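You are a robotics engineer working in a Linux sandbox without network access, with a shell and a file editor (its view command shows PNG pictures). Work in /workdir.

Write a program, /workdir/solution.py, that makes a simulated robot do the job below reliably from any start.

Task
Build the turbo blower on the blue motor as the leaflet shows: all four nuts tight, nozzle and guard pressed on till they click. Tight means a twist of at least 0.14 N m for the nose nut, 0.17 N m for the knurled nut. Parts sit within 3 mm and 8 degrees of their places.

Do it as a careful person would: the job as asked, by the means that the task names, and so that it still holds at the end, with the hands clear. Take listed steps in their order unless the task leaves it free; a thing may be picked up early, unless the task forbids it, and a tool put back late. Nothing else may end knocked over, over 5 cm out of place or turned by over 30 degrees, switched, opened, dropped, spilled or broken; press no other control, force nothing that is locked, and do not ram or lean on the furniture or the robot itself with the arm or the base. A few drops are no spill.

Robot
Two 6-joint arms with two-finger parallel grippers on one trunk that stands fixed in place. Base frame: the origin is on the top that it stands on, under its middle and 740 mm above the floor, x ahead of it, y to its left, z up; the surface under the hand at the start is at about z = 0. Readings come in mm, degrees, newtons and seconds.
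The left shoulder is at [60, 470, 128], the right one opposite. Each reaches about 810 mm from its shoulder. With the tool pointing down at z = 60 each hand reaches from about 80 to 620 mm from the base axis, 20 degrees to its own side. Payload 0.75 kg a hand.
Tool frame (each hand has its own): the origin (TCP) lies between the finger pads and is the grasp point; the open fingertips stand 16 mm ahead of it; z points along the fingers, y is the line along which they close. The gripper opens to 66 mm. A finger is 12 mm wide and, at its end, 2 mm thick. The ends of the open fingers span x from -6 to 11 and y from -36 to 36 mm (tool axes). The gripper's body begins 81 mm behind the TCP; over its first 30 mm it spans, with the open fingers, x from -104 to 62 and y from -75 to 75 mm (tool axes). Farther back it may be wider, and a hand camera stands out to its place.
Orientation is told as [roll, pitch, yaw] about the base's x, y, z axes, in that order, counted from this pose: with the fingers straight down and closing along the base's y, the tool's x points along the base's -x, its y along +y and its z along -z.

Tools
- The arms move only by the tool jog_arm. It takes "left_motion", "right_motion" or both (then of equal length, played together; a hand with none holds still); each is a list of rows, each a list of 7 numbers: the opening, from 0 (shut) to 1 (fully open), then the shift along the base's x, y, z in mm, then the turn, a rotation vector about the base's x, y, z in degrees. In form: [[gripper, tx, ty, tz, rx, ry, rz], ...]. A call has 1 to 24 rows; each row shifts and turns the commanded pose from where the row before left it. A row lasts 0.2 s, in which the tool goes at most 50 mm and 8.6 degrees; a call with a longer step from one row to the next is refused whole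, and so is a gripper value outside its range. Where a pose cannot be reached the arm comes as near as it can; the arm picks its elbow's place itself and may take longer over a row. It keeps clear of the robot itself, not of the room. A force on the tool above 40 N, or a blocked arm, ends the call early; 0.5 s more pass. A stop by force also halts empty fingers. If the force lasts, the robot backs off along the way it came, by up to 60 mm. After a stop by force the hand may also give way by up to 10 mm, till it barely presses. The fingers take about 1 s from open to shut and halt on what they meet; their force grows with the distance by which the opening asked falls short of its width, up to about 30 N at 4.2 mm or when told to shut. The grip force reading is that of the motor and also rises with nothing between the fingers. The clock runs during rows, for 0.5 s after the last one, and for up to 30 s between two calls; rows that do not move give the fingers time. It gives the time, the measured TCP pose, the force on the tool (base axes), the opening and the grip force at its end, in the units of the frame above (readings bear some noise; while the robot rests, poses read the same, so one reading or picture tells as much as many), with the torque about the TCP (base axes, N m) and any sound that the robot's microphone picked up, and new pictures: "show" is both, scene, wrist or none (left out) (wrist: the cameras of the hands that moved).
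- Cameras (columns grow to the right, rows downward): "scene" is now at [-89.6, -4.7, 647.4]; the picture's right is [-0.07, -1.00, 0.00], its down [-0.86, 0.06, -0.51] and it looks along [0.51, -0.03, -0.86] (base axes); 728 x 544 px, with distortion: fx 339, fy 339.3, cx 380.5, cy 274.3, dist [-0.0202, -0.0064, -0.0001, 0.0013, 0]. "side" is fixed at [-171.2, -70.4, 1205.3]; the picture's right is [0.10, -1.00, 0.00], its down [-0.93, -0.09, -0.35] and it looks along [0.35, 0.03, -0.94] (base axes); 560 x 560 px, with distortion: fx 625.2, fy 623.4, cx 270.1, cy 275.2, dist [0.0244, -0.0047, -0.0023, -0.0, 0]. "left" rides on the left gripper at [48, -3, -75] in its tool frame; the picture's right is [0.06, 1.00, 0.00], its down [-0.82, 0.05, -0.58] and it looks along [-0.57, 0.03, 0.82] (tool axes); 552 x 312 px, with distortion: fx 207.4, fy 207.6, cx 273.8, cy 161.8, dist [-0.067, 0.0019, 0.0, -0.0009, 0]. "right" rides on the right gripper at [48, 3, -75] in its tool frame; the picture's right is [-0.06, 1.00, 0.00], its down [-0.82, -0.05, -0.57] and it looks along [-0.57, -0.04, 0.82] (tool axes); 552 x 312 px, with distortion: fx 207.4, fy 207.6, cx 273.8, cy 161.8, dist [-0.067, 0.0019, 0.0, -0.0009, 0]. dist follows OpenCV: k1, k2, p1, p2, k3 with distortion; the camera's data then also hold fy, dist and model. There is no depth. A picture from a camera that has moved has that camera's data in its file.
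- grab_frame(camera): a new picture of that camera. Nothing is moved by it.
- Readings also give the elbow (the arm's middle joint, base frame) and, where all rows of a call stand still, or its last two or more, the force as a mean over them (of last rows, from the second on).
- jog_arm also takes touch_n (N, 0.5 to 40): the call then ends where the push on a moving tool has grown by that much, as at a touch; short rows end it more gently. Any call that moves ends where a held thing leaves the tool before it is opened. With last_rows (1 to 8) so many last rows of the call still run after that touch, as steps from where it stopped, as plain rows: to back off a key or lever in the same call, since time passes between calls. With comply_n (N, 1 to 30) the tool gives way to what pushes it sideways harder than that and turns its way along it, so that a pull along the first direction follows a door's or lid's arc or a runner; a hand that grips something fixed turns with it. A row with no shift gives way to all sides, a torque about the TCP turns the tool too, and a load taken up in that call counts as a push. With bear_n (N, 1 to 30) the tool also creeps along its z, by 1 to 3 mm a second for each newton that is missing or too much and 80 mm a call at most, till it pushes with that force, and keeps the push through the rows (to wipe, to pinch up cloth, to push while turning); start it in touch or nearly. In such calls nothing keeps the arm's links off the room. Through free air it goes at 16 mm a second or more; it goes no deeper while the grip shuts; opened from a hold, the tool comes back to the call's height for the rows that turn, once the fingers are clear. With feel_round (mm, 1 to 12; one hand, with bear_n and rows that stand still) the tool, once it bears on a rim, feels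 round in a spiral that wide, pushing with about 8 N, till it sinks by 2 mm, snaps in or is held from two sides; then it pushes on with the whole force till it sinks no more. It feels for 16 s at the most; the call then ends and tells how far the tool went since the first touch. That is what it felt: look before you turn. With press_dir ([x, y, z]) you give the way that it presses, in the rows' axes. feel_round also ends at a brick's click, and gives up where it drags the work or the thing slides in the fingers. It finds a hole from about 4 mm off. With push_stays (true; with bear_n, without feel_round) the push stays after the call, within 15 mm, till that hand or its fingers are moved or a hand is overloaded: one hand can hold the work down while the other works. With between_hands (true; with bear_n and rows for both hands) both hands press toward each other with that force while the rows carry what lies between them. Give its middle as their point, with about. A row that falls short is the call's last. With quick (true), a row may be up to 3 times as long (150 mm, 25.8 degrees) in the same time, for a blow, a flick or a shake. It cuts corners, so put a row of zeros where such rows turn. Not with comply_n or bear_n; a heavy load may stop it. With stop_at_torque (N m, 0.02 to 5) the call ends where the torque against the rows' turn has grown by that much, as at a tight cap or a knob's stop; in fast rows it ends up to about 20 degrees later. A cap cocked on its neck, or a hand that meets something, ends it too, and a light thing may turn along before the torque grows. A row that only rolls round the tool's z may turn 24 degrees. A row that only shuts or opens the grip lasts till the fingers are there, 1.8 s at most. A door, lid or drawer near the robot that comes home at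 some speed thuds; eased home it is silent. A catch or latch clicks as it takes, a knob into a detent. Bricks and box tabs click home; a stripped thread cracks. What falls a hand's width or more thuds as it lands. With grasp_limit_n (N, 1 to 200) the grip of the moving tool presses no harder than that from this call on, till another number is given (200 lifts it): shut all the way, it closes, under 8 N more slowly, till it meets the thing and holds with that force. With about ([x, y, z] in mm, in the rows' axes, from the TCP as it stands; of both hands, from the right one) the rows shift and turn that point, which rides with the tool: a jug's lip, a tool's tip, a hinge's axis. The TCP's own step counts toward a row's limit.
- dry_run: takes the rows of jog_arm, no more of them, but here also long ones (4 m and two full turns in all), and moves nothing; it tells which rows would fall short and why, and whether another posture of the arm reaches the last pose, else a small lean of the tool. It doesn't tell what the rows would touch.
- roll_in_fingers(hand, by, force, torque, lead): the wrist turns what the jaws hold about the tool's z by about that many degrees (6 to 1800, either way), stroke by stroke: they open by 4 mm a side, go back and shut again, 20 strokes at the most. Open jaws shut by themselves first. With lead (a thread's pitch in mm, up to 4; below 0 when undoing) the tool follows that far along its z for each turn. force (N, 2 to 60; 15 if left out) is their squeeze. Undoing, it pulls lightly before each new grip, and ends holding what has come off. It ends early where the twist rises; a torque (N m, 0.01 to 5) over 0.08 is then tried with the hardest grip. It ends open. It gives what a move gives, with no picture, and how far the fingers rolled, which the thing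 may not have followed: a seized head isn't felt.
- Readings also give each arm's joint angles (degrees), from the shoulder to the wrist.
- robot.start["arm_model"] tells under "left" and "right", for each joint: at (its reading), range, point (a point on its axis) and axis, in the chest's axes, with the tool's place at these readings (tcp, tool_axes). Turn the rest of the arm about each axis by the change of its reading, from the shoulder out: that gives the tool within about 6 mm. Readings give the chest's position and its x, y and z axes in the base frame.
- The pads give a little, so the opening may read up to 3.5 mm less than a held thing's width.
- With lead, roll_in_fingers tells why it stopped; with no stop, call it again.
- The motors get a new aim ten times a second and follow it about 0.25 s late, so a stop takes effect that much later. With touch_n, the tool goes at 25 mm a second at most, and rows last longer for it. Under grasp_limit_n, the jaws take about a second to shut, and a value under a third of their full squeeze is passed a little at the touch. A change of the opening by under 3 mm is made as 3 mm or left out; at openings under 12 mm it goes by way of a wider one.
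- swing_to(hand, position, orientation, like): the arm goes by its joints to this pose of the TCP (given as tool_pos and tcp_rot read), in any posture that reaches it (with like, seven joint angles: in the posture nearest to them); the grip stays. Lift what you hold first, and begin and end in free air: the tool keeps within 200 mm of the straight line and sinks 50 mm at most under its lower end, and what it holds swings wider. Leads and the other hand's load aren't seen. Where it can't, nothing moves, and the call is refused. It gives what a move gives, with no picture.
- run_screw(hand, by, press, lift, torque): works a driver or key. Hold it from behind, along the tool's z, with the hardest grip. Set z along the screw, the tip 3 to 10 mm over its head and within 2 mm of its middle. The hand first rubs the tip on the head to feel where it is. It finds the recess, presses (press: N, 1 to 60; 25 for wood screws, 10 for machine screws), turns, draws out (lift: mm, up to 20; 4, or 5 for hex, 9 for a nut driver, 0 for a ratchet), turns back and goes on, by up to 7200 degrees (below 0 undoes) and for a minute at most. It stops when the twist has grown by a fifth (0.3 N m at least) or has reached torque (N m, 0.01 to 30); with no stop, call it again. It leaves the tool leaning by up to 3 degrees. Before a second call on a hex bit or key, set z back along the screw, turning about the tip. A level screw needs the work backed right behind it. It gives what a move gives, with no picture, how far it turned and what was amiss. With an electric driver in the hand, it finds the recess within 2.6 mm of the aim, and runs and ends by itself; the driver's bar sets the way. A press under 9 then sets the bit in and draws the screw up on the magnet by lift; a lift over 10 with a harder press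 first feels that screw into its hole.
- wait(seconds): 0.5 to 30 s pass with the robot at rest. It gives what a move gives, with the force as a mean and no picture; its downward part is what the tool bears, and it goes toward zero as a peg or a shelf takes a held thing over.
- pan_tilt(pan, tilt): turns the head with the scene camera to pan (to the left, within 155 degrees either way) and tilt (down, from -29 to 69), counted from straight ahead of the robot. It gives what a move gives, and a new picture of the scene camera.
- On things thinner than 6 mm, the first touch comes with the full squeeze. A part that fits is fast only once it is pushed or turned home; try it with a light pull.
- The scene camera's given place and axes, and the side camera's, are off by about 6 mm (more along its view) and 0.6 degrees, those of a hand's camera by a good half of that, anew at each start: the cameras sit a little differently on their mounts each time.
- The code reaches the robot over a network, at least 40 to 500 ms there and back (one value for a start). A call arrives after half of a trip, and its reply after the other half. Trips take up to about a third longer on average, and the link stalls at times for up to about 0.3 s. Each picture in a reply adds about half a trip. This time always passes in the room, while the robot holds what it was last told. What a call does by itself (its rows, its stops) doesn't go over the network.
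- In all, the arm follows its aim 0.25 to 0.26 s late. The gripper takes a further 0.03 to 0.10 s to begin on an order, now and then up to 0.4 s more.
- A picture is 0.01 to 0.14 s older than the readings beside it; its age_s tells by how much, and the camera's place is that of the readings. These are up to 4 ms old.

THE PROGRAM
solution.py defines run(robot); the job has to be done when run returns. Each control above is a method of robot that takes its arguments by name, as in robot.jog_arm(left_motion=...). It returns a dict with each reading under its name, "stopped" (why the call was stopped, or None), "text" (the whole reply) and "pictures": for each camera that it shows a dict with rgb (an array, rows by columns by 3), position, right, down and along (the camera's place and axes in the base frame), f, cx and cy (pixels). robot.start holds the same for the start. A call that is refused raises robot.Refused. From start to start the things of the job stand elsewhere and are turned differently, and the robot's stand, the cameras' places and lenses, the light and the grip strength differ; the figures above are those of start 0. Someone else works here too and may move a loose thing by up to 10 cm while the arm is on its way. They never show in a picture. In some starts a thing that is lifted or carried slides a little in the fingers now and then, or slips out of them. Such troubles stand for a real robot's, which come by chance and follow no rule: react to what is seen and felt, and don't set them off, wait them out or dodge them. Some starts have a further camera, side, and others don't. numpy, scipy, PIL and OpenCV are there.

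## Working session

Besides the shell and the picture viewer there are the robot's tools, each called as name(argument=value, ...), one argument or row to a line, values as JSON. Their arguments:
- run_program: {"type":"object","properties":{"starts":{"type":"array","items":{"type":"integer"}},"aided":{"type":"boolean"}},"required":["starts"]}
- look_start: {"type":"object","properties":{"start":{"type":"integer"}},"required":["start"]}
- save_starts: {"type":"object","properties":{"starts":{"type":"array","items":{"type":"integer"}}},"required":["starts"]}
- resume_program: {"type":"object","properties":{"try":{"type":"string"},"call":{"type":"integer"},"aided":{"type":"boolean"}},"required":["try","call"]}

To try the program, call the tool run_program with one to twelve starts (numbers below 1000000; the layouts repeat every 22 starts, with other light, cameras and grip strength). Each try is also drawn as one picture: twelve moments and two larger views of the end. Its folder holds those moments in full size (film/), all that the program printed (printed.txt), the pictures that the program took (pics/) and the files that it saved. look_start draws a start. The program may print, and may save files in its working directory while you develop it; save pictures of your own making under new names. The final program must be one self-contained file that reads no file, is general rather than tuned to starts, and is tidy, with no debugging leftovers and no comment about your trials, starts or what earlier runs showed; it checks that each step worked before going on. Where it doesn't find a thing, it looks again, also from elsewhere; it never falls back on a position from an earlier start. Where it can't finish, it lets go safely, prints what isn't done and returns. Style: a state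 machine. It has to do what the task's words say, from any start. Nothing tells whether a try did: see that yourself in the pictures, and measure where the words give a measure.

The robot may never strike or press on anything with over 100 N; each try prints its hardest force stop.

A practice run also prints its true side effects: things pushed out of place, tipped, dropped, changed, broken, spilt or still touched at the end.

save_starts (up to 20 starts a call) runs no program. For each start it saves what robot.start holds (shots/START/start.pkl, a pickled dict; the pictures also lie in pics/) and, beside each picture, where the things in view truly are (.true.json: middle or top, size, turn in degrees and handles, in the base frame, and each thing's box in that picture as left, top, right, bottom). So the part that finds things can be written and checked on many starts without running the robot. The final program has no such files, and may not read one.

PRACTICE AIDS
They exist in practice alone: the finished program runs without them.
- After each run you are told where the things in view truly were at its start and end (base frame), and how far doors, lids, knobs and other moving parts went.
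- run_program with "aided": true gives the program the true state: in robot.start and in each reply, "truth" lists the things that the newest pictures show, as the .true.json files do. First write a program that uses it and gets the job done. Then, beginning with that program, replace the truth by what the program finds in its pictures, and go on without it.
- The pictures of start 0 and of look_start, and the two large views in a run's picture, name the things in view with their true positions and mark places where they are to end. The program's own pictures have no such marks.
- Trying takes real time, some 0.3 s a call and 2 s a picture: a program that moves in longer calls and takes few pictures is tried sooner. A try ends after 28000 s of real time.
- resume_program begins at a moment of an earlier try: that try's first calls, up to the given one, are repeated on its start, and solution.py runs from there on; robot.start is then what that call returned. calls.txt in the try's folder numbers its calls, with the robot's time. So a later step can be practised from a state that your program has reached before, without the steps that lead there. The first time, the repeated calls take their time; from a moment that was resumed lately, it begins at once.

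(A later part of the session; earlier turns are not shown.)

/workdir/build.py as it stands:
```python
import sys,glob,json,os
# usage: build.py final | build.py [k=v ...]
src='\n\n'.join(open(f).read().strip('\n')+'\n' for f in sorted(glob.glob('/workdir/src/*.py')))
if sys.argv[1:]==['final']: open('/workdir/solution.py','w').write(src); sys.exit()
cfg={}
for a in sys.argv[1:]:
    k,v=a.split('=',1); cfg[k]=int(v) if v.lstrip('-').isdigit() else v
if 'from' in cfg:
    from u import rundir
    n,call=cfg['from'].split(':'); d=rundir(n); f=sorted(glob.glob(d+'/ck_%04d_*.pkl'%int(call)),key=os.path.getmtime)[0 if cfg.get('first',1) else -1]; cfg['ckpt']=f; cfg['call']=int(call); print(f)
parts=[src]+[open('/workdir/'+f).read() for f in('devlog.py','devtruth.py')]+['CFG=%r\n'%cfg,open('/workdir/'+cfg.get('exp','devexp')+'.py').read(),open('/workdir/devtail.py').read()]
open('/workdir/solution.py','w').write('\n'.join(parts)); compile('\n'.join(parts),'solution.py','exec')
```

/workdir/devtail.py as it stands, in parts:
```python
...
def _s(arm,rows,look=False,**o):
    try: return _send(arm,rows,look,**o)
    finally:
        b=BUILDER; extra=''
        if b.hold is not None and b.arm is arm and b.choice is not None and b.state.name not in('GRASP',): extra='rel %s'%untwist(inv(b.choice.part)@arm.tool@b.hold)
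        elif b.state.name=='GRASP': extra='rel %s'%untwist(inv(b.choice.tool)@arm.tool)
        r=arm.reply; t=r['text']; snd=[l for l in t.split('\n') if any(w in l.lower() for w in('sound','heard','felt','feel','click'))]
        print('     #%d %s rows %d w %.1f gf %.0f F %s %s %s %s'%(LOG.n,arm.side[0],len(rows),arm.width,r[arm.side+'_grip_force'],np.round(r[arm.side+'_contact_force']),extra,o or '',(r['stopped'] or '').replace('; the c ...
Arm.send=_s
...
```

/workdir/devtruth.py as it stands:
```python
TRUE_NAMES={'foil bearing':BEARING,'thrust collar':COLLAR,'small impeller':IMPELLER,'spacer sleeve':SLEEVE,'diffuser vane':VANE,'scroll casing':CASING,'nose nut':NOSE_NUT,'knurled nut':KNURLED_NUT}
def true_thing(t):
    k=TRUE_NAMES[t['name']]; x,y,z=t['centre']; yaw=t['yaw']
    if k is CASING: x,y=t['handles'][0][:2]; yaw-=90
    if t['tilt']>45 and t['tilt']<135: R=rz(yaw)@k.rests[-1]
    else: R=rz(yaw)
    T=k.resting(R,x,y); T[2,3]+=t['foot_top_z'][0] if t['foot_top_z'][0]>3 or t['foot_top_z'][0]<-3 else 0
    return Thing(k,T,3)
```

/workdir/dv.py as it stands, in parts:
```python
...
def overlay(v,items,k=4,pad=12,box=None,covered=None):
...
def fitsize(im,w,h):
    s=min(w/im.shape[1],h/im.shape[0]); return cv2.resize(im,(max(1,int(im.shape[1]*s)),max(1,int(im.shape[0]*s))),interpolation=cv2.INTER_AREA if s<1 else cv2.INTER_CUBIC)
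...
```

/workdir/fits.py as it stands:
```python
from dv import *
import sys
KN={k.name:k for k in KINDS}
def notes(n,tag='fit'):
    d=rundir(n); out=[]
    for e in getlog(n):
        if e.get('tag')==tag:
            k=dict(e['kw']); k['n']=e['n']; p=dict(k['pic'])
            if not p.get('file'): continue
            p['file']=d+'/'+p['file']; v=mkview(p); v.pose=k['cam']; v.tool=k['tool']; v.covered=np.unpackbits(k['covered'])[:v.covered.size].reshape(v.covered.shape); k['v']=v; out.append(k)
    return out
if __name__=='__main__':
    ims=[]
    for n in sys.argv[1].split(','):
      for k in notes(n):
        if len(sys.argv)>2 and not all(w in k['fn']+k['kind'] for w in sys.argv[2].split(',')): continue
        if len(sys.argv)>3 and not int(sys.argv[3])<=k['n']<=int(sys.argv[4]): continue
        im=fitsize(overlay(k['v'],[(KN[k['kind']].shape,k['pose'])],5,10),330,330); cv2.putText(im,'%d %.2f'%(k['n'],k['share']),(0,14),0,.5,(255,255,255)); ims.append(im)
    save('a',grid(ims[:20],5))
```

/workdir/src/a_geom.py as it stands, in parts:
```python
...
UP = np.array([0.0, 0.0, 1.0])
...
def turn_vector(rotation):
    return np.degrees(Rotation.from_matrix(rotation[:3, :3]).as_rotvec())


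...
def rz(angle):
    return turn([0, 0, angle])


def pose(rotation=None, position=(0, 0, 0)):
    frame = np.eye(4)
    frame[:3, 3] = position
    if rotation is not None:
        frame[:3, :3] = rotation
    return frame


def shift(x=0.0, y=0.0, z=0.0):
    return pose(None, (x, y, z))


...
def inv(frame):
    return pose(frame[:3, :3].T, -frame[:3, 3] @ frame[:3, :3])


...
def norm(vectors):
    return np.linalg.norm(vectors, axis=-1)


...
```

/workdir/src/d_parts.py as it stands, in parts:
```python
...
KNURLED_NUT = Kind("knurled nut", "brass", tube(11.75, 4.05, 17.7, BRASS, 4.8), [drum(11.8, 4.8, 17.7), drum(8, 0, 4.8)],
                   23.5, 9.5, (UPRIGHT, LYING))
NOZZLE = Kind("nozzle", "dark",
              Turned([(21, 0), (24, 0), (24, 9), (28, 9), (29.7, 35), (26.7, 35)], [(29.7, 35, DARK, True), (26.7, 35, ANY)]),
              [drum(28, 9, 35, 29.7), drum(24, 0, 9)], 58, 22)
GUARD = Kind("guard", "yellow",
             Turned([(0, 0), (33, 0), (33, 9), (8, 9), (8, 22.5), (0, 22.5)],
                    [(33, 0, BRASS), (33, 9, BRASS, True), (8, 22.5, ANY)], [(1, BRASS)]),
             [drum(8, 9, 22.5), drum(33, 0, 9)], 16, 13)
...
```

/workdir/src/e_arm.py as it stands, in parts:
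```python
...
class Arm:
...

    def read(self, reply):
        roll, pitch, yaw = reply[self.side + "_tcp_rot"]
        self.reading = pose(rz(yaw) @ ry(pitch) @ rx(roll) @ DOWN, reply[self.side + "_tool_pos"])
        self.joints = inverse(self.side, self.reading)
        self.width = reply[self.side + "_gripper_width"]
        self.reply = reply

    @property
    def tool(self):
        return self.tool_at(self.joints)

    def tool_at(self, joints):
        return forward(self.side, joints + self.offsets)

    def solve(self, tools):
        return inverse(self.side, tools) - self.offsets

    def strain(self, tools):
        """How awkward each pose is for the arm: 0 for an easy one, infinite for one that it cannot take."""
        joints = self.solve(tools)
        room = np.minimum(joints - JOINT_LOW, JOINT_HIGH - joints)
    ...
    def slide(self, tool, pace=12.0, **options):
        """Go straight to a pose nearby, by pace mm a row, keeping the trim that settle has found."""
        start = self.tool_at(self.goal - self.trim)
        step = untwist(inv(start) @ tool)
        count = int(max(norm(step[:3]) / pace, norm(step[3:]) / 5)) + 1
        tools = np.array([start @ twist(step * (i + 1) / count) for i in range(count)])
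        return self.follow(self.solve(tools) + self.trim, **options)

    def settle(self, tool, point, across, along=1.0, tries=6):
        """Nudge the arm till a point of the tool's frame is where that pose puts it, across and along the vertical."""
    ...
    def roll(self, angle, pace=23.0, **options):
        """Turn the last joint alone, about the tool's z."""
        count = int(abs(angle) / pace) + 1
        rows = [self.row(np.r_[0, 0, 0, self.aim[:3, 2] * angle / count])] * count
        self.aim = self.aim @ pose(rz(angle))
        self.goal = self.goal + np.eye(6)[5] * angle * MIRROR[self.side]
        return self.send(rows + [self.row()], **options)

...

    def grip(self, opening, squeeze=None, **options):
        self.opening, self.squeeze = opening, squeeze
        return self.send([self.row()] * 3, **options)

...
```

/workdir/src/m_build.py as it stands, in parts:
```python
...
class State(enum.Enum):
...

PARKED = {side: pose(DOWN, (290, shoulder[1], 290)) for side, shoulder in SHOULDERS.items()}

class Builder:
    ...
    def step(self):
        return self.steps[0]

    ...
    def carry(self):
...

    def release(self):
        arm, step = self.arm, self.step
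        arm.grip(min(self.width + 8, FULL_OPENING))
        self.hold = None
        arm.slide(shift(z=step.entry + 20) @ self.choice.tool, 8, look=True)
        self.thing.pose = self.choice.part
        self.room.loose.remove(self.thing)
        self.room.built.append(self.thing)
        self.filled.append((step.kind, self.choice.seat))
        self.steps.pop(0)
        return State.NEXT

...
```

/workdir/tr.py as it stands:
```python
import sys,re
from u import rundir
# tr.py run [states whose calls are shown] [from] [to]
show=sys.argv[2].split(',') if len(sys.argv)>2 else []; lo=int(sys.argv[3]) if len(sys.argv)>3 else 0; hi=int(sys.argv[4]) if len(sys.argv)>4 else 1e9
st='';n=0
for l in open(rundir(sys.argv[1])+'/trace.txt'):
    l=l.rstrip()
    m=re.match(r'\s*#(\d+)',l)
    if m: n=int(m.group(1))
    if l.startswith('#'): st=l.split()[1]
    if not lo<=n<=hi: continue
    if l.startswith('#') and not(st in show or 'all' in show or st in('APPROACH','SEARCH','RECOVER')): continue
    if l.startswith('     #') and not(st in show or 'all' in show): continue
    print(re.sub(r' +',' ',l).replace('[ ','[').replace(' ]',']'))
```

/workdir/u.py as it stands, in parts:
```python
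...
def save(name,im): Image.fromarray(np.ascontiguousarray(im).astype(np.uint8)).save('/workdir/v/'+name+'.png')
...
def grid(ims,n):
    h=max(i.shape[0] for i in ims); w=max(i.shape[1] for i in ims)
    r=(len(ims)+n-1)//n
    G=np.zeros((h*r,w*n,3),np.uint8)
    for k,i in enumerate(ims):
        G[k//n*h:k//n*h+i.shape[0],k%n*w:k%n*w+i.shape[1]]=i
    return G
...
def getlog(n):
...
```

resume_program(
  try="runs/014_start0",
  call=302,
  aided=true,
)

```text
start 0: the program ran to its end; ended at 796 s after 34 calls; force stops 0; side effects: none; picture: runs/017_start0/film.png
truly, at the start (base frame, mm): foil bearing middle [425.0, 78.0, 11.0], turned -8.0 degrees; thrust collar middle [321.0, 387.0, 8.0], turned 58.0 degrees; small impeller middle [230.0, 233.0, 23.0], turned 158.0 degrees; spacer sleeve middle [196.0, -67.0, 8.0], turned -18.0 degrees; diffuser vane middle [303.0, 62.0, 12.0], turned 120.0 degrees; diffuser vane middle [298.0, 180.0, 12.0], turned 89.0 degrees; diffuser vane middle [221.0, 117.0, 12.0], turned 32.0 degrees; diffuser vane middle [358.0, 457.0, 12.0], turned 52.0 degrees; diffuser vane middle [317.0, 266.0, 12.0], turned 115.0 degrees; diffuser vane middle [288.0, 119.0, 12.0], turned 63.0 degrees; diffuser vane middle [429.0, 279.0, 12.0], turned -137.0 degrees; scroll casing middle [380.0, -275.0, 35.0], turned 177.0 degrees; nose nut middle [131.0, 197.0, 10.0], turned -84.0 degrees; knurled nut middle [223.0, -298.0, 9.0], turned -41.0 degrees; knurled nut middle [262.0, -202.0, 9.0], turned -178.0 degrees; knurled nut middle [108.0, -344.0, 9.0], turned 106.0 degrees
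truly, at the end (base frame, mm): small impeller middle [320.0, -50.0, 108.0], turned 84.0 degrees; spacer sleeve middle [320.0, -50.0, 138.0], turned -2.0 degrees; diffuser vane middle [145.0, 21.0, 3.0], turned -139.0 degrees; diffuser vane middle [371.0, -38.0, 88.0], turned 73.0 degrees; diffuser vane middle [298.0, -3.0, 88.0], turned 176.0 degrees; diffuser vane middle [279.0, -82.0, 88.0], turned -81.0 degrees; diffuser vane middle [343.0, -4.0, 91.0], turned 124.0 degrees; diffuser vane middle [270.0, -38.0, 88.0], turned -133.0 degrees; diffuser vane middle [361.0, -82.0, 88.0], turned 22.0 degrees; scroll casing middle [380.0, -275.0, 35.0], turned 177.0 degrees; nose nut middle [320.0, -50.0, 158.0], turned -45.0 degrees; knurled nut middle [223.0, -298.0, 9.0], turned -41.0 degrees; knurled nut middle [262.0, -202.0, 9.0], turned -178.0 degrees; knurled nut middle [108.0, -344.0, 9.0], turned 106.0 degrees; inlet nozzle middle [254.0, -452.0, 18.0], turned -56.0 degrees; inlet guard middle [513.0, -438.0, 12.0], turned 110.0 degrees
Traceback (most recent call last):
  File "solution.py", line 1464, in _s
    try: return _send(arm,rows,look,**o)
                ~~~~~^^^^^^^^^^^^^^^^^^^
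  File "solution.py", line 642, in send
    raise Halted(reason)
<run_path>.Halted: stopped in row 3 (right hand): the held thing left the tool; the commanded pose is now the measured one
end TIGHTEN left 7 calls 336
```

```bash
cd /workdir && cut -c1-260 runs/017_start0/trace.txt | sed 's/  */ /g' | paste -sd' ' | sed 's/ #/\n#/g' | grep ' T '
```

```text
#303 r rows 11 w 18.5 gf 30 F [5. 6. 4.] rel [ -0.03 -0.28 4.11 0.06 0.21 139.54]   T [-0.18, -0.14, 0.08] q7 159.7 cmd 160.0 [('smal', 108.0, 86.0, 0), ('spac', 138.0, 0.0, 0), ('nose', 164.0, 92.0, 0)] [] 
#307 r rows 15 w 18.5 gf 30 F [ -8. -11. -7.] rel [ 1.08 -1.46 3.13 -0.37 0.52 139.64]   T [0.34, -0.3, 0.04] q7 159.6 cmd 160.0 [('smal', 108.0, 86.0, 0), ('spac', 138.0, 0.0, 0), ('nose', 163.0, 134.0, 0)] [] 
#311 r rows 15 w 18.9 gf 30 F [ 8. 12. 3.] rel [ 1.49 -1.73 3.84 -0.33 0.64 139.74]   T [-0.32, 0.03, 0.04] q7 159.6 cmd 160.0 [('smal', 108.0, 86.0, 0), ('spac', 138.0, 0.0, 0), ('nose', 162.0, 177.0, 0)] [] 
#315 r rows 15 w 18.9 gf 30 F [ -6. -10. -5.] rel [ 1.34 -1.57 2.14 -0.28 0.76 139.75]   T [0.26, -0.26, 0.06] q7 159.6 cmd 160.0 [('smal', 108.0, 86.0, 0), ('spac', 138.0, 0.0, 0), ('nose', 161.0, -141.0, 0)] [] 
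#319 r rows 15 w 18.9 gf 30 F [11. 17. 9.] rel [ 1.41 -1.74 3.15 -0.4 0.81 139.74]   T [-0.46, 0.11, 0.07] q7 159.6 cmd 160.0 [('smal', 108.0, 86.0, 0), ('spac', 138.0, 0.0, 0), ('nose', 160.0, -100.0, 0)] [] 
#323 r rows 15 w 18.5 gf 30 F [-0. -1. -0.] rel [ 0.65 -0.99 0.31 -0.11 0.13 139.54]   T [0.2, -0.13, 0.08] q7 159.7 cmd 160.0 [('smal', 108.0, 86.0, 0), ('spac', 138.0, 0.0, 0), ('nose', 159.0, -60.0, 0)] [] 
#327 r rows 15 w 18.5 gf 30 F [ 1. 0. -1.] rel [ 1.38 -1.59 0.12 -0.13 0.43 140.35]   T [0.02, -0.2, 0.18] q7 159.0 cmd 160.0 [('smal', 108.0, 86.0, 0), ('spac', 138.0, 0.0, 0), ('nose', 158.0, -19.0, 0)] [] 
#331 r rows 3 w 18.5 gf 30 F [-0. -0. -0.] rel [-0.24 -1.57 2.73 -0.07 0.23 60.05]   T [0.22, -0.14, 0.14] q7 -120.7 cmd -120.0 [('smal', 108.0, 85.0, 0), ('spac', 138.0, -1.0, 0), ('nose', 158.0, -40.0, 0)] [] 
#332 r rows 3 w 18.5 gf 30 F [5. 8. 0.] rel [ 0.1 -0.63 2.54 -0.07 0.22 20.35]   T [-0.23, 0.25, 0.24] q7 -80.9 cmd -80.0 [('smal', 108.0, 85.0, 0), ('spac', 138.0, -1.0, 0), ('nose', 158.0, -40.0, 0)] [] 
#333 r rows 3 w 18.5 gf 30 F [ 3. 4. -1.] rel [ -0.6 -0.4 2.64 -0.11 0.02 -19.65]   T [0.23, -0.24, 0.26] q7 -40.9 cmd -40.0 [('smal', 108.0, 85.0, 0), ('spac', 138.0, -1.0, 0), ('nose', 158.0, -41.0, 0)] [] 
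#334 r rows 3 w 18.5 gf 30 F [-0. -1. 0.] rel [ -0.97 1.44 3.03 0.22 0.06 -59.75]   T [0.2, -0.26, 0.18] q7 -0.9 cmd 0.0 [('smal', 108.0, 84.0, 0), ('spac', 138.0, -2.0, 0), ('nose', 158.0, -42.0, 0)] [] 
#335 r rows 3 w 16.4 gf 30 F [-15. -20. -4.] rel [ 1.55 7.71 3.02 1.33 1.07 -100.25]   T [0.14, -0.19, -0.06] q7 39.8 cmd 40.0 [('smal', 108.0, 84.0, 0), ('spac', 138.0, -2.0, 0), ('nose', 158.0, -45.0, 0)] [] 
```

```bash
cd /workdir && python - <<'EOF'
s=open('src/m_build.py').read()
s=s.replace('''    def release(self):''','''    def regrip(self, height):
        """Let go of a nut that is this high over its seat, wind the wrist back and take the nut again."""
        arm, kind = self.arm, self.thing.kind
        pads = np.array([1.0, 0, 14])
        arm.grip(kind.width + 9)
        arm.roll(-STROKE_END - arm.rolled)
        tool = pose(self.choice.tool[:3, :3])
        tool = tool @ pose(rz(turn_vector(inv(tool) @ arm.tool)[2]))
        tool = shift(*carry(self.choice.part, (height + kind.tips + 2) * UP) - carry(tool, pads)) @ tool
        if not arm.aim_known:
            arm.slide(tool)
        arm.settle(tool, pads, 1.6, 2.2, tries=4)
        arm.grip(0)

    def tighten(self):
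        """Run a nut down by long strokes of the wrist, then turn it by short ones till the fingers slip on it."""
        arm = self.arm
        height, seated, proofs = self.height(), False, 0
        for _ in range(18):
            before = arm.rolled
            if seated:
                twists = []
                for _ in range(3):
                    arm.roll(15, 8)
                    twists.append(arm.twist)
                print('twists', twists)
                seated = np.median(twists) >= self.step.twist_needed
                proofs += seated
                if proofs == 2:
                    return State.RELEASE
            else:
                try:
                    arm.roll(STROKE_END - arm.rolled, stop_at_torque=0.1)
                except Halted:
                    seated = True
                print('twist', arm.twist, arm.rolled)
            height = max(height - PITCH * (arm.rolled - before) / 360, 0)
            self.regrip(height)

    def release(self):''')
s=s.replace('PARKED = {','STROKE_END, PITCH = 160.0, 1.0\nPARKED = {')
open('src/m_build.py','w').write(s)
s=open('src/e_arm.py').read()
s=s.replace('''    def grip(self, opening''','''    @property
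    def twist(self):
        """The torque that works against a roll about the tool's z."""
        return float(-self.reading[:3, 2] @ self.reply[self.side + "_torque"])

    def grip(self, opening''')
open('src/e_arm.py','w').write(s)
s=open('devtruth.py').read()
s=s.replace("'knurled nut':KNURLED_NUT}","'knurled nut':KNURLED_NUT,'inlet nozzle':NOZZLE,'inlet guard':GUARD}")
open('devtruth.py','w').write(s)
s=open('devtail.py').read()
s=s.replace("""        print('     #%d""","""        if b.thing is not None and b.state.name in('TIGHTEN','PRESS','RELEASE','INSERT') and look:
            extra+=' TRUE %s'%[(x['foot_top_z'],x['centre'][:2],x['yaw'],x['tilt']) for x in r.get('truth',[]) if TRUE_NAMES.get(x['name']) is b.thing.kind and norm(np.array(x['centre'][:2])-b.choice.part[:2,3])<25]
        print('     #%d""")
open('devtail.py','w').write(s)
EOF
python build.py from=14_0:302 stop=PRESS
```

```text
/workdir/runs/014_start0/ck_0302_TIGHTEN.pkl
```

resume_program(
  try="runs/014_start0",
  call=302,
  aided=true,
)

```text
start 0: the program ran to its end; ended at 937 s after 104 calls; force stops 0; side effects: none; picture: runs/018_start0/film.png
truly, at the start (base frame, mm): foil bearing middle [425.0, 78.0, 11.0], turned -8.0 degrees; thrust collar middle [321.0, 387.0, 8.0], turned 58.0 degrees; small impeller middle [230.0, 233.0, 23.0], turned 158.0 degrees; spacer sleeve middle [196.0, -67.0, 8.0], turned -18.0 degrees; diffuser vane middle [303.0, 62.0, 12.0], turned 120.0 degrees; diffuser vane middle [298.0, 180.0, 12.0], turned 89.0 degrees; diffuser vane middle [221.0, 117.0, 12.0], turned 32.0 degrees; diffuser vane middle [358.0, 457.0, 12.0], turned 52.0 degrees; diffuser vane middle [317.0, 266.0, 12.0], turned 115.0 degrees; diffuser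 vane middle [288.0, 119.0, 12.0], turned 63.0 degrees; diffuser vane middle [429.0, 279.0, 12.0], turned -137.0 degrees; scroll casing middle [380.0, -275.0, 35.0], turned 177.0 degrees; nose nut middle [131.0, 197.0, 10.0], turned -84.0 degrees; knurled nut middle [223.0, -298.0, 9.0], turned -41.0 degrees; knurled nut middle [262.0, -202.0, 9.0], turned -178.0 degrees; knurled nut middle [108.0, -344.0, 9.0], turned 106.0 degrees
truly, at the end (base frame, mm): small impeller middle [320.0, -50.0, 108.0], turned 84.0 degrees; spacer sleeve middle [320.0, -50.0, 138.0], turned -3.0 degrees; diffuser vane middle [145.0, 21.0, 3.0], turned -139.0 degrees; diffuser vane middle [371.0, -38.0, 88.0], turned 73.0 degrees; diffuser vane middle [298.0, -3.0, 88.0], turned 176.0 degrees; diffuser vane middle [279.0, -82.0, 88.0], turned -81.0 degrees; diffuser vane middle [343.0, -3.0, 88.0], turned 124.0 degrees; diffuser vane middle [270.0, -38.0, 88.0], turned -133.0 degrees; diffuser vane middle [361.0, -82.0, 88.0], turned 22.0 degrees; scroll casing middle [327.0, -46.0, 119.0], turned 67.0 degrees; nose nut middle [320.0, -50.0, 158.0], turned -38.0 degrees; knurled nut middle [259.0, 2.0, 137.0], turned -55.0 degrees; knurled nut middle [262.0, -202.0, 9.0], turned -178.0 degrees; knurled nut middle [108.0, -344.0, 9.0], turned 106.0 degrees; inlet nozzle middle [254.0, -452.0, 18.0], turned -56.0 degrees; inlet guard middle [513.0, -438.0, 12.0], turned 110.0 degrees
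Traceback (most recent call last):
  File "solution.py", line 1381, in regrip
    arm.settle(tool, pads, 1.6, 2.2, tries=4)
    ~~~~~~~~~~^^^^^^^^^^^^^^^^^^^^^^^^^^^^^^^
  File "solution.py", line 685, in settle
    raise Halted("the %s arm does not come to its aim" % self.side)
<run_path>.Halted: the right arm does not come to its aim
end TIGHTEN left 5 calls 406
```

```bash
cd /workdir && python tr.py 18_0 all | cut -c1-230 | head -120
```

```text
#302 TIGHTEN nose nut left 7
 #303 r rows 11 w 18.5 gf 30 F [5. 6. 3.] rel [-0.11 -0.23 4.21 0.06 0.21 139.84] {'stop_at_torque': 0.1}
twist 0.07650982658357186 160.0
 #304 r rows 3 w 29.7 gf 0 F [-3. -7. -2.] rel [-0.39 0.17 4.3 0.18 0.16 139.74]
 #305 r rows 15 w 29.7 gf 0 F [5. 6. 2.] rel [0.17 -2.18 4.24 -0.26 0.59 99.04]
 #306 r rows 2 w 29.7 gf 0 F [13. 20. 4.] rel [0.31 -0.9 3.33 -0.17 0.35 99.24]
 #307 r rows 3 w 18.5 gf 30 F [12. 17. 3.] rel [0.19 -0.89 3.44 -0.18 0.51 99.15]
 #308 r rows 15 w 18.5 gf 30 F [9. 11. 0.] rel [0.93 -1.16 3.05 -0.35 0.93 139.85] {'stop_at_torque': 0.1}
twist 0.03925576430370681 160.0
 #309 r rows 3 w 29.7 gf 0 F [8. 12. -1.] rel [1.52 -0.76 3.55 -0.4 0.81 139.74]
 #310 r rows 15 w 29.7 gf 0 F [11. 16. 4.] rel [2.04 0.36 3.75 -0.34 0.5 99.54]
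 #311 r rows 2 w 29.7 gf 0 F [10. 19. 4.] rel [-1.05 -1.69 3.36 -0.5 0.5 99.84]
 #312 r rows 2 w 29.7 gf 0 F [13. 22. 4.] rel [-0.7 -0.96 2.55 -0.34 0.51 99.75]
 #313 r rows 3 w 18.9 gf 30 F [13. 20. 5.] rel [0.14 -0.82 2.27 -0.51 0.66 99.65]
 #314 r rows 15 w 18.5 gf 30 F [4. 2. -5.] rel [1.08 -1.79 4.08 -0.79 1.24 139.84] {'stop_at_torque': 0.1}
twist 0.05015644394010826 159.99999999999997
 #315 r rows 3 w 29.7 gf 0 F [-3. -7. -4.] rel [0.85 -1.3 4.18 -0.67 1.19 139.74]
 #316 r rows 15 w 29.7 gf 0 F [3. 6. -3.] rel [1. 0.38 3.55 -0.34 0.5 99.45]
 #317 r rows 3 w 18.5 gf 30 F [7. 10. 0.] rel [-0.18 0.09 3.46 -0.43 0.58 99.45]
 #318 r rows 15 w 18.5 gf 30 F [5. 7. 0.] rel [0.84 -1.41 4.98 -0.79 1.24 139.94] {'stop_at_torque': 0.1}
twist 0.07036235132735803 159.99999999999997
 #319 r rows 3 w 29.7 gf 0 F [-4. -7. -4.] rel [0.55 -0.85 5.07 -0.72 1.07 139.94]
 #320 r rows 15 w 29.7 gf 0 F [9. 16. 4.] rel [1.39 0.73 6.16 -0.5 0.49 99.64]
 #321 r rows 2 w 29.7 gf 0 F [2. 4. 4.] rel [-0.74 -1.11 3.58 -0.75 0.56 99.74]
 #322 r rows 3 w 18.5 gf 30 F [4. 8. 8.] rel [0.1 -1.22 3.19 -0.98 0.47 99.94]
 #323 r rows 15 w 18.5 gf 29 F [9. 14. 13.] rel [0.87 -1.27 2.48 -1.1 0.8 139.94] {'stop_at_torque': 0.1}
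twist 0.026967521157343546 160.0
 #324 r rows 3 w 29.7 gf 0 F [-3. -6. -3.] rel [0.73 -0.78 2.56 -0.9 0.59 139.94]
 #325 r rows 15 w 29.7 gf 0 F [3. 6. 4.] rel [-2.42 -1.76 0.16 -0.42 0.58 99.25]
 #326 r rows 2 w 29.7 gf 0 F [-3. -6. 1.] rel [1.06 -0.02 -0.14 -0.5 0.49 99.25]
 #327 r rows 3 w 18.5 gf 30 F [1. -2. 2.] rel [-0.04 -0.64 -0.23 -0.44 0.74 99.05]
 #328 r rows 15 w 18.5 gf 30 F [-2. -7. 0.] rel [0.32 -0.86 -0.96 -0.16 0.71 139.75] {'stop_at_torque': 0.1}
twist -0.001684688936136713 159.99999999999997
 #329 r rows 3 w 29.7 gf 0 F [-3. -5. -4.] rel [0.09 -0.32 -0.88 0.04 0.5 139.75]
 #330 r rows 15 w 29.7 gf 0 F [-0. -2. 0.] rel [1.47 -0.65 -1.67 -0.1 0.44 99.45]
 #331 r rows 3 w 18.5 gf 30 F [1. -1. 1.] rel [-0.02 -1.16 -1.66 -0.03 0.69 99.55]
 #332 r rows 15 w 18.5 gf 30 F [5. 7. 6.] rel [0.57 -1.17 -2.28 -0.08 0.55 140.15] {'stop_at_torque': 0.1}
twist 0.12677365274363503 159.99999999999997
 #333 r rows 3 w 29.7 gf 0 F [-7. -12. -6.] rel [0.3 -0.5 -1.89 0.11 0.33 140.05]
 #334 r rows 15 w 29.7 gf 0 F [-1. -2. -1.] rel [2.16 -0.34 -3.08 0.06 0.45 99.55]
 #335 r rows 2 w 29.7 gf 0 F [-1. 2. -7.] rel [-0.57 -0.4 2.43 -0.09 0.45 100.15]
 #336 r rows 3 w 18.5 gf 30 F [0. 3. -6.] rel [0.01 -0.25 2.94 -0.17 0.36 99.95]
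 #337 r rows 15 w 18.5 gf 30 F [-6. -10. -2.] rel [1.66 1.06 3.73 -0.05 -0.05 43.75] {'stop_at_torque': 0.1} stopped in row 4 (right hand): the torque grew by the amount asked
twist -0.20593569576094004 -104.17554692240996
 #338 r rows 3 w 29.7 gf 0 F [-4. -7. -4.] rel [1.36 1.59 3.83 0.04 -0.01 43.95]
 #339 r rows 4 w 29.7 gf 0 F [-10. -16. -7.] rel [3.61 1.41 7.02 -0.8 -1.05 100.12]
 #340 r rows 2 w 29.7 gf 0 F [11. 20. 4.] rel [1.79 -2.55 6.87 -1.48 -0.45 100.83]
 #341 r rows 2 w 29.7 gf 0 F [13. 20. 5.] rel [-0.48 -0.33 1.35 -0.49 0.34 100.34]
 #342 r rows 3 w 18.5 gf 30 F [13. 20. 4.] rel [0.09 -0.43 1.28 -0.67 0.65 100.45]
 #343 r rows 3 w 18.5 gf 30 F [13. 20. 4.] rel [0.26 0.1 1.5 -0.72 0.95 85.95]
 #344 r rows 3 w 18.9 gf 30 F [13. 22. 5.] rel [0.73 1.11 1.32 -0.96 0.9 71.35]
 #345 r rows 3 w 18.5 gf 30 F [8. 15. -0.] rel [2.04 2.22 1.04 -1.15 1.15 56.15]
twists [0.200521503674053, 0.23089721926775605, 0.16353145350771423]
 #346 r rows 3 w 29.7 gf 0 F [7. 14. 1.] rel [0.68 1.6 1.56 -1.19 1.47 55.35]
 #347 r rows 3 w 29.7 gf 0 F [-3. -3. -8.] rel [0.15 3.58 2.49 -0.54 0.98 100.45]
 #348 r rows 2 w 29.7 gf 0 F [-2. -1. -7.] rel [0.13 3.27 3.09 -0.61 0.9 100.45]
 #349 r rows 2 w 29.7 gf 0 F [-11. -15. -3.] rel [-1.38 -2.11 -1.32 -0.61 0.9 100.55]
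 #350 r rows 2 w 29.7 gf 0 F [-0. -4. -6.] rel [-0.84 -1.34 0.57 -0.52 0.83 100.55]
 #351 r rows 3 w 18.5 gf 30 F [-6. -11. -6.] rel [0.14 -1.3 2.27 -0.6 0.74 100.55]
 #352 r rows 3 w 18.5 gf 30 F [-4. -8. -6.] rel [0.21 -0.68 2.47 -0.5 0.71 86.15]
 #353 r rows 3 w 18.5 gf 30 F [9. 12. 3.] rel [-0.43 -2.37 2.52 -0.9 1.2 71.35]
 #354 r rows 3 w 18.5 gf 30 F [2. -2. 0.] rel [-1.46 -2.97 2.63 -0.92 1.39 55.95]
twists [0.19034084272635468, 0.25121186077991, 0.12545761315787035]
#354 RELEASE nose nut left 7
 #355 r rows 3 w 28.7 gf 0 F [5. 5. 0.] rel [-1.07 -2.74 2.73 -1.01 1.34 55.35]
 #356 r rows 13 w 28.7 gf 0 F [-5. -9. -3.] TRUE [([145.0, 171.0], [320.0, -50.0], -38.0, 0)]
#356 NEXT scroll casing left 6
#356 APPROACH scroll casing left 6
 #359 r rows 30 w 65.5 gf 0 F [13. 8. 1.]
 sharpen scroll casing share 0.72 n 186 [1.53 -0.76 -0.48 0.17 0.1 16.58]
#359 APPROACH scroll casing left 6
 #360 r rows 7 w 65.5 gf 0 F [-8. -6. -2.]
 sharpen scroll casing share 0.78 n 190 [-0.09 -0.12 -0.21 -0.05 0.04 4.12]
#360 GRASP scroll casing left 6
 #361 r rows 4 w 65.5 gf 0 F [-0. 0. 4.] rel [1. -0.78 -20.24 0.57 0.23 -0.28]
 #362 r rows 5 w 65.5 gf 0 F [1. 1. 6.] rel [1.34 -1.44 0.87 0.47 0.23 -0.28]
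 #363 r rows 2 w 65.5 gf 0 F [-12. -6. -0.] rel [-1.52 0.78 1.77 0.37 0.22 -0.38]
 #364 r rows 2 w 65.5 gf 0 F [8. 3. -6.] rel [-0.54 0.95 -1.65 0.07 0.12 0.12]
 #365 r rows 2 w 65.5 gf 0 F [14. 7. -2.] rel [0.6 -0.91 0.36 0.27 0.23 0.12]
 #366 r rows 3 w 56.3 gf 30 F [10. 5. 0.] rel [1.1 -0.67 0.25 0.07 -0.07 0.22]
 #367 r rows 2 w 56.3 gf 30 F [2. -0. -9.] rel [1.88 -2.48 -1.12 0.77 0.15 0.22]
 #368 r rows 6 w 56.3 gf 30 F [3. 2. -13.] rel [1.72 -1.8 -49.16 0.87 0.15 0.24]
 in_hand scroll casing share 0.92 n 155 [0.12 0.13 0.47 -0.15 0.3 -0.01]
#368 CARRY scroll casing left 6
 #370 r rows 44 w 56.0 gf 29 F [16. 26. 7.] rel [0. 0.51 74.61 -1.13 0.69 -0.07]
 in_hand scroll casing share 0.86 n 145 [-0.32 -0.26 -2.86 -0.34 0.38 -0.01]
#370 INSERT scroll casing left 6
 #371 r rows 2 w 56.0 gf 29 F [18. 27. 6.] rel [0.01 -0.22 67.8 -1.01 0.64 0.12]
 #372 r rows 2 w 56.0 gf 29 F [2. 2. -10.] rel [1.09 0.92 75.19 -0.18 -0.05 -0.39]
 #373 r rows 2 w 56.0 gf 29 F [0. -0. -11.] rel [-0.43 -1.15 77.52 -0. -0.18 -0.48]
 #374 r rows 2 w 56.0 gf 30 F [-10. -19. -14.] rel [-0.31 -0.17 78.75 0.14 -0.44 -0.48]
 #375 r rows 7 w 56.0 gf 29 F [15. 23. 6.] rel [-0.69 0.72 67.03 0.13 -0.22 -0.38]
 #376 r rows 15 w 56.0 gf 29 F [2. 5. 17.] rel [-2.99 -0.89 14.26 0.95 -0.69 -0.64]
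#376 RELEASE scroll casing left 6
 #377 r rows 3 w 63.0 gf 0 F [-1. -1. 1.] rel [-2.89 -1.88 14.24 0.73 -0.7 -0.64]
 #378 r rows 13 w 63.0 gf 0 F [-14. -21. -13.] TRUE [([84.0, 154.0], [327.0, -46.0], 67.0, 0)]
#378 NEXT knurled nut left 5
#378 APPROACH knurled nut left 5
 #380 r rows 39 w 35.0 gf 0 F [8. 9. -2.]
 sharpen knurled nut share 0.87 n 89 [0.31 0.6 -0.29 -0.02 -0.02 -0.]
#380 GRASP knurled nut left 5
 #381 r rows 5 w 35.0 gf 0 F [0. 1. 8.] rel [-0.03 -0. -12.22 0.26 0.01 0.3]
 #382 r rows 4 w 35.0 gf 0 F [1. 1. 7.] rel [-0.09 -1.01 2.31 0.26 0.01 0.29]
 #383 r rows 2 w 35.0 gf 0 F [2. 0. -12.] rel [0.39 1.5 -2.52 -0.24 0.1 0.29]
 #384 r rows 2 w 35.0 gf 0 F [-0. 1. 8.] rel [0.41 1.22 0.38 -0.34 0.09 0.29]
 #385 r rows 3 w 22.8 gf 30 F [-2. 1. 7.] rel [0.55 0.16 0.89 -0.14 0.1 0.19]
 #386 r rows 2 w 22.8 gf 29 F [1. 3. -12.] rel [-0.02 -0.15 -4.41 0.05 0.2 0.09]
 #387 r rows 6 w 22.8 gf 30 F [3. 1. -11.] rel [-0.77 -0.87 -54.51 -0.05 0.18 0.22]
 in_hand knurled nut share 0.80 n 80 [0.49 -0.15 -0.2 -0.26 -0.55 -0.09]
#387 CARRY knurled nut left 5
 #388 r rows 14 w 22.8 gf 30 F [-8. -22. -9.] rel [0.64 1.38 26.29 -0.55 -0.02 -0.15]
 in_hand knurled nut share 0.78 n 78 [0.25 0.01 -0.17 -0.07 -0.53 0.04]
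#388 INSERT knurled nut left 5
 #389 r rows 3 w 22.8 gf 30 F [11. 26. 4.] rel [0.32 1.49 17.13 -0.52 -0.35 -0.11]
 #390 r rows 2 w 22.8 gf 31 F [12. 26. 5.] rel [-0.02 -0.13 23.74 -0.21 -0.06 -0.11]
 #391 r rows 7 w 22.8 gf 30 F [10. 22. 7.] rel [-0.57 -0.75 14.46 0. 0.23 -0.11]
 #392 r rows 3 w 23.1 gf 30 F [2. 6. 2.] rel [0.06 0.66 8.31 1.12 0.59 -0.33] {'bear_n': 4, 'feel_round': 3, 'press_dir': [0, 0, -1]} stopped in row 3 (right hand): it sank and bears again, or is held from two sides [0.6, 0.2, -5.
#392 TIGHTEN knurled nut left 5
 #393 r rows 4 w 22.8 gf 30 F [-3. -7. -7.] rel [0.05 0.36 8.32 0.66 0.66 -46.3] {'stop_at_torque': 0.1}
twist 0.038836472356166316 160.0
```

```bash
cd /workdir && python tr.py 18_0 all 393 500 | cut -c1-230; python fits.py 18_0 casing
```

```text
 #393 r rows 4 w 22.8 gf 30 F [-3. -7. -7.] rel [0.05 0.36 8.32 0.66 0.66 -46.3] {'stop_at_torque': 0.1}
twist 0.038836472356166316 160.0
 #394 r rows 3 w 32.9 gf 0 F [2. 4. 2.] rel [-0.02 0.29 8.22 0.66 0.66 -46.3]
 #395 r rows 15 w 32.9 gf 0 F [5. 14. 6.] rel [0.56 0.55 6.35 -0.52 -0.33 -86.8]
 #396 r rows 2 w 32.9 gf 0 F [-5. -14. -7.] rel [0.86 -1.1 12.05 -0.68 -0.8 -86.8]
 #397 r rows 2 w 32.9 gf 0 F [9. 24. 5.] rel [-1.51 -3.06 13.7 -1.61 1.23 -86.78]
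 #398 r rows 2 w 32.9 gf 0 F [7. 16. 4.] rel [0.73 -2.96 6.2 -1.76 1.23 -86.78]
 #399 r rows 2 w 32.9 gf 0 F [-8. -17. -6.] rel [-0.42 -2.78 12. -1.68 1.31 -86.78]
 #400 r rows 2 w 32.9 gf 0 F [1. 2. 5.] rel [-0.98 -1.51 9.5 -1.68 1.31 -86.78]
 #401 r rows 3 w 23.1 gf 30 F [-4. -10. 2.] rel [-0.41 -1.41 8.99 -1.76 1.23 -86.78]
 #402 r rows 15 w 22.8 gf 30 F [0. -2. 5.] rel [0.88 -0.77 6.32 -0.23 1.88 -46.97] {'stop_at_torque': 0.1}
twist 0.07243212945647191 160.00000000000003
 #403 r rows 3 w 32.5 gf 0 F [3. 5. 2.] rel [0.8 -0.84 6.22 -0.23 1.88 -46.97]
 #404 r rows 15 w 32.5 gf 0 F [3. 8. 1.] rel [0.25 -0.84 -2.14 -2.08 0.32 -87.69]
 #405 r rows 2 w 32.5 gf 0 F [1. 1. -1.] rel [0.17 -0.91 -2.04 -2.09 0.33 -88.09]
 #406 r rows 2 w 32.5 gf 0 F [2. 1. -7.] rel [-1.72 -1.92 17.4 -1.68 1.33 -87.88]
Traceback (most recent call last):
 File "solution.py", line 1531, in run
 b.state=b.one() if hasattr(b,'one') else getattr(b,b.state.name.lower())()
 ~~~~~~~~~~~~~~~~~~~~~~~~~~~~~~~^^
 File "solution.py", line 1407, in tighten
 self.regrip(height)
 ~~~~~~~~~~~^^^^^^^^
 File "solution.py", line 1381, in regrip
 arm.settle(tool, pads, 1.6, 2.2, tries=4)
 ~~~~~~~~~~^^^^^^^^^^^^^^^^^^^^^^^^^^^^^^^
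 File "solution.py", line 685, in settle
 raise Halted("the %s arm does not come to its aim" % self.side)
<run_path>.Halted: the right arm does not come to its aim
```

View /workdir/v/a.png

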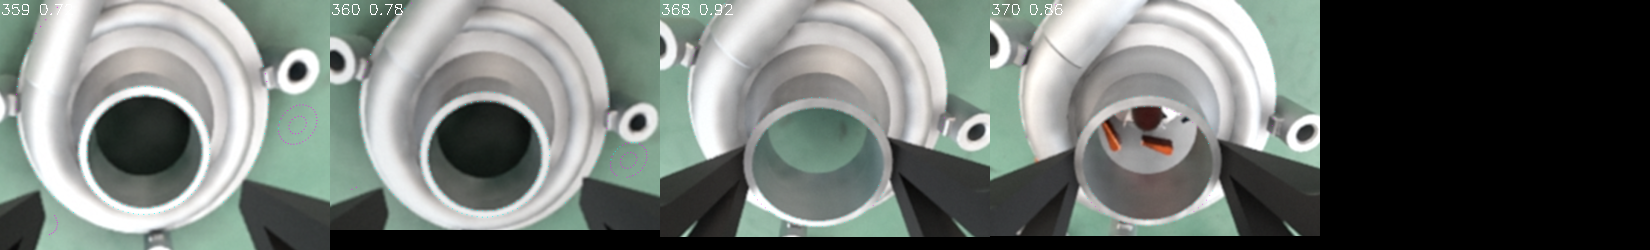

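```bash
cd /workdir && cat dv.py && python - <<'EOF'
from fits import *
ims=[]
for k in notes('18_0'):
    if k['n'] in (368,370):
        ims.append(fitsize(overlay(k['v'],[(KN[k['kind']].shape,k['pose'])],4,30),800,520))
L=getlog('18_0')
for e in L:
    if 'r' in e and e['n'] in(378,388):
        for p in e['r']['pictures'].values(): ims.append(up(rgb(p),1.45))
save('a',grid(ims,2))
EOF
```

```text
import glob as _g
from ef import *
import ef as _ef
for _f in sorted(_g.glob('/workdir/src/[a-y]_*.py')): exec(compile(open(_f).read(),_f,'exec'))
def mkview(p): rgb(p); return View(p)
def overlay(v,items,k=4,pad=12,box=None,covered=None):
    im=up((np.clip(v.colour,0,1)*255).astype(np.uint8),k); A=[]
    for shape,T in items:
        tc=inv(v.pose)@T; e=shape.edges(inv(tc)[:3,3]); at,n=e.in_picture(v,tc); ok=v.shows(at,covered); A.append(at)
        if ok.sum():
            o,f=find_steps(v,at,n,e.cue,1.5); good=f&(abs(o)<.8)
            draw(im,at[ok&good],k,(0,255,255),1); draw(im,at[ok&~good],k,(255,0,255),1)
    if box is None:
        A=np.vstack(A); box=[*(A.min(0)-pad),*(A.max(0)+pad)]
    b=np.clip(np.array(box),0,[v.colour.shape[1]-1,v.colour.shape[0]-1]*2).astype(int)*k
    return im[b[1]:max(b[3],b[1]+4),b[0]:max(b[2],b[0]+4)]
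def fitsize(im,w,h):
    s=min(w/im.shape[1],h/im.shape[0]); return cv2.resize(im,(max(1,int(im.shape[1]*s)),max(1,int(im.shape[0]*s))),interpolation=cv2.INTER_AREA if s<1 else cv2.INTER_CUBIC)
def search_xy(v,shape,T,half,step,covered=None,yaws=(0,)):
    a=np.arange(-half,half+.01,step); best=(-9,None)
    for y in yaws:
        U=T.copy(); U[:3,:3]=rz(y)@T[:3,:3]; e=shape.edges(carry(inv(U),v.pose[:3,3])); e=e[::max(1,len(e.points)//70)]
        F=np.array([shift(x,y)@U for x in a for y in a]); s=edge_scores(v,e,F,covered)
        if s.max()>best[0]: best=(s.max(),F[s.argmax()])
    return best
```

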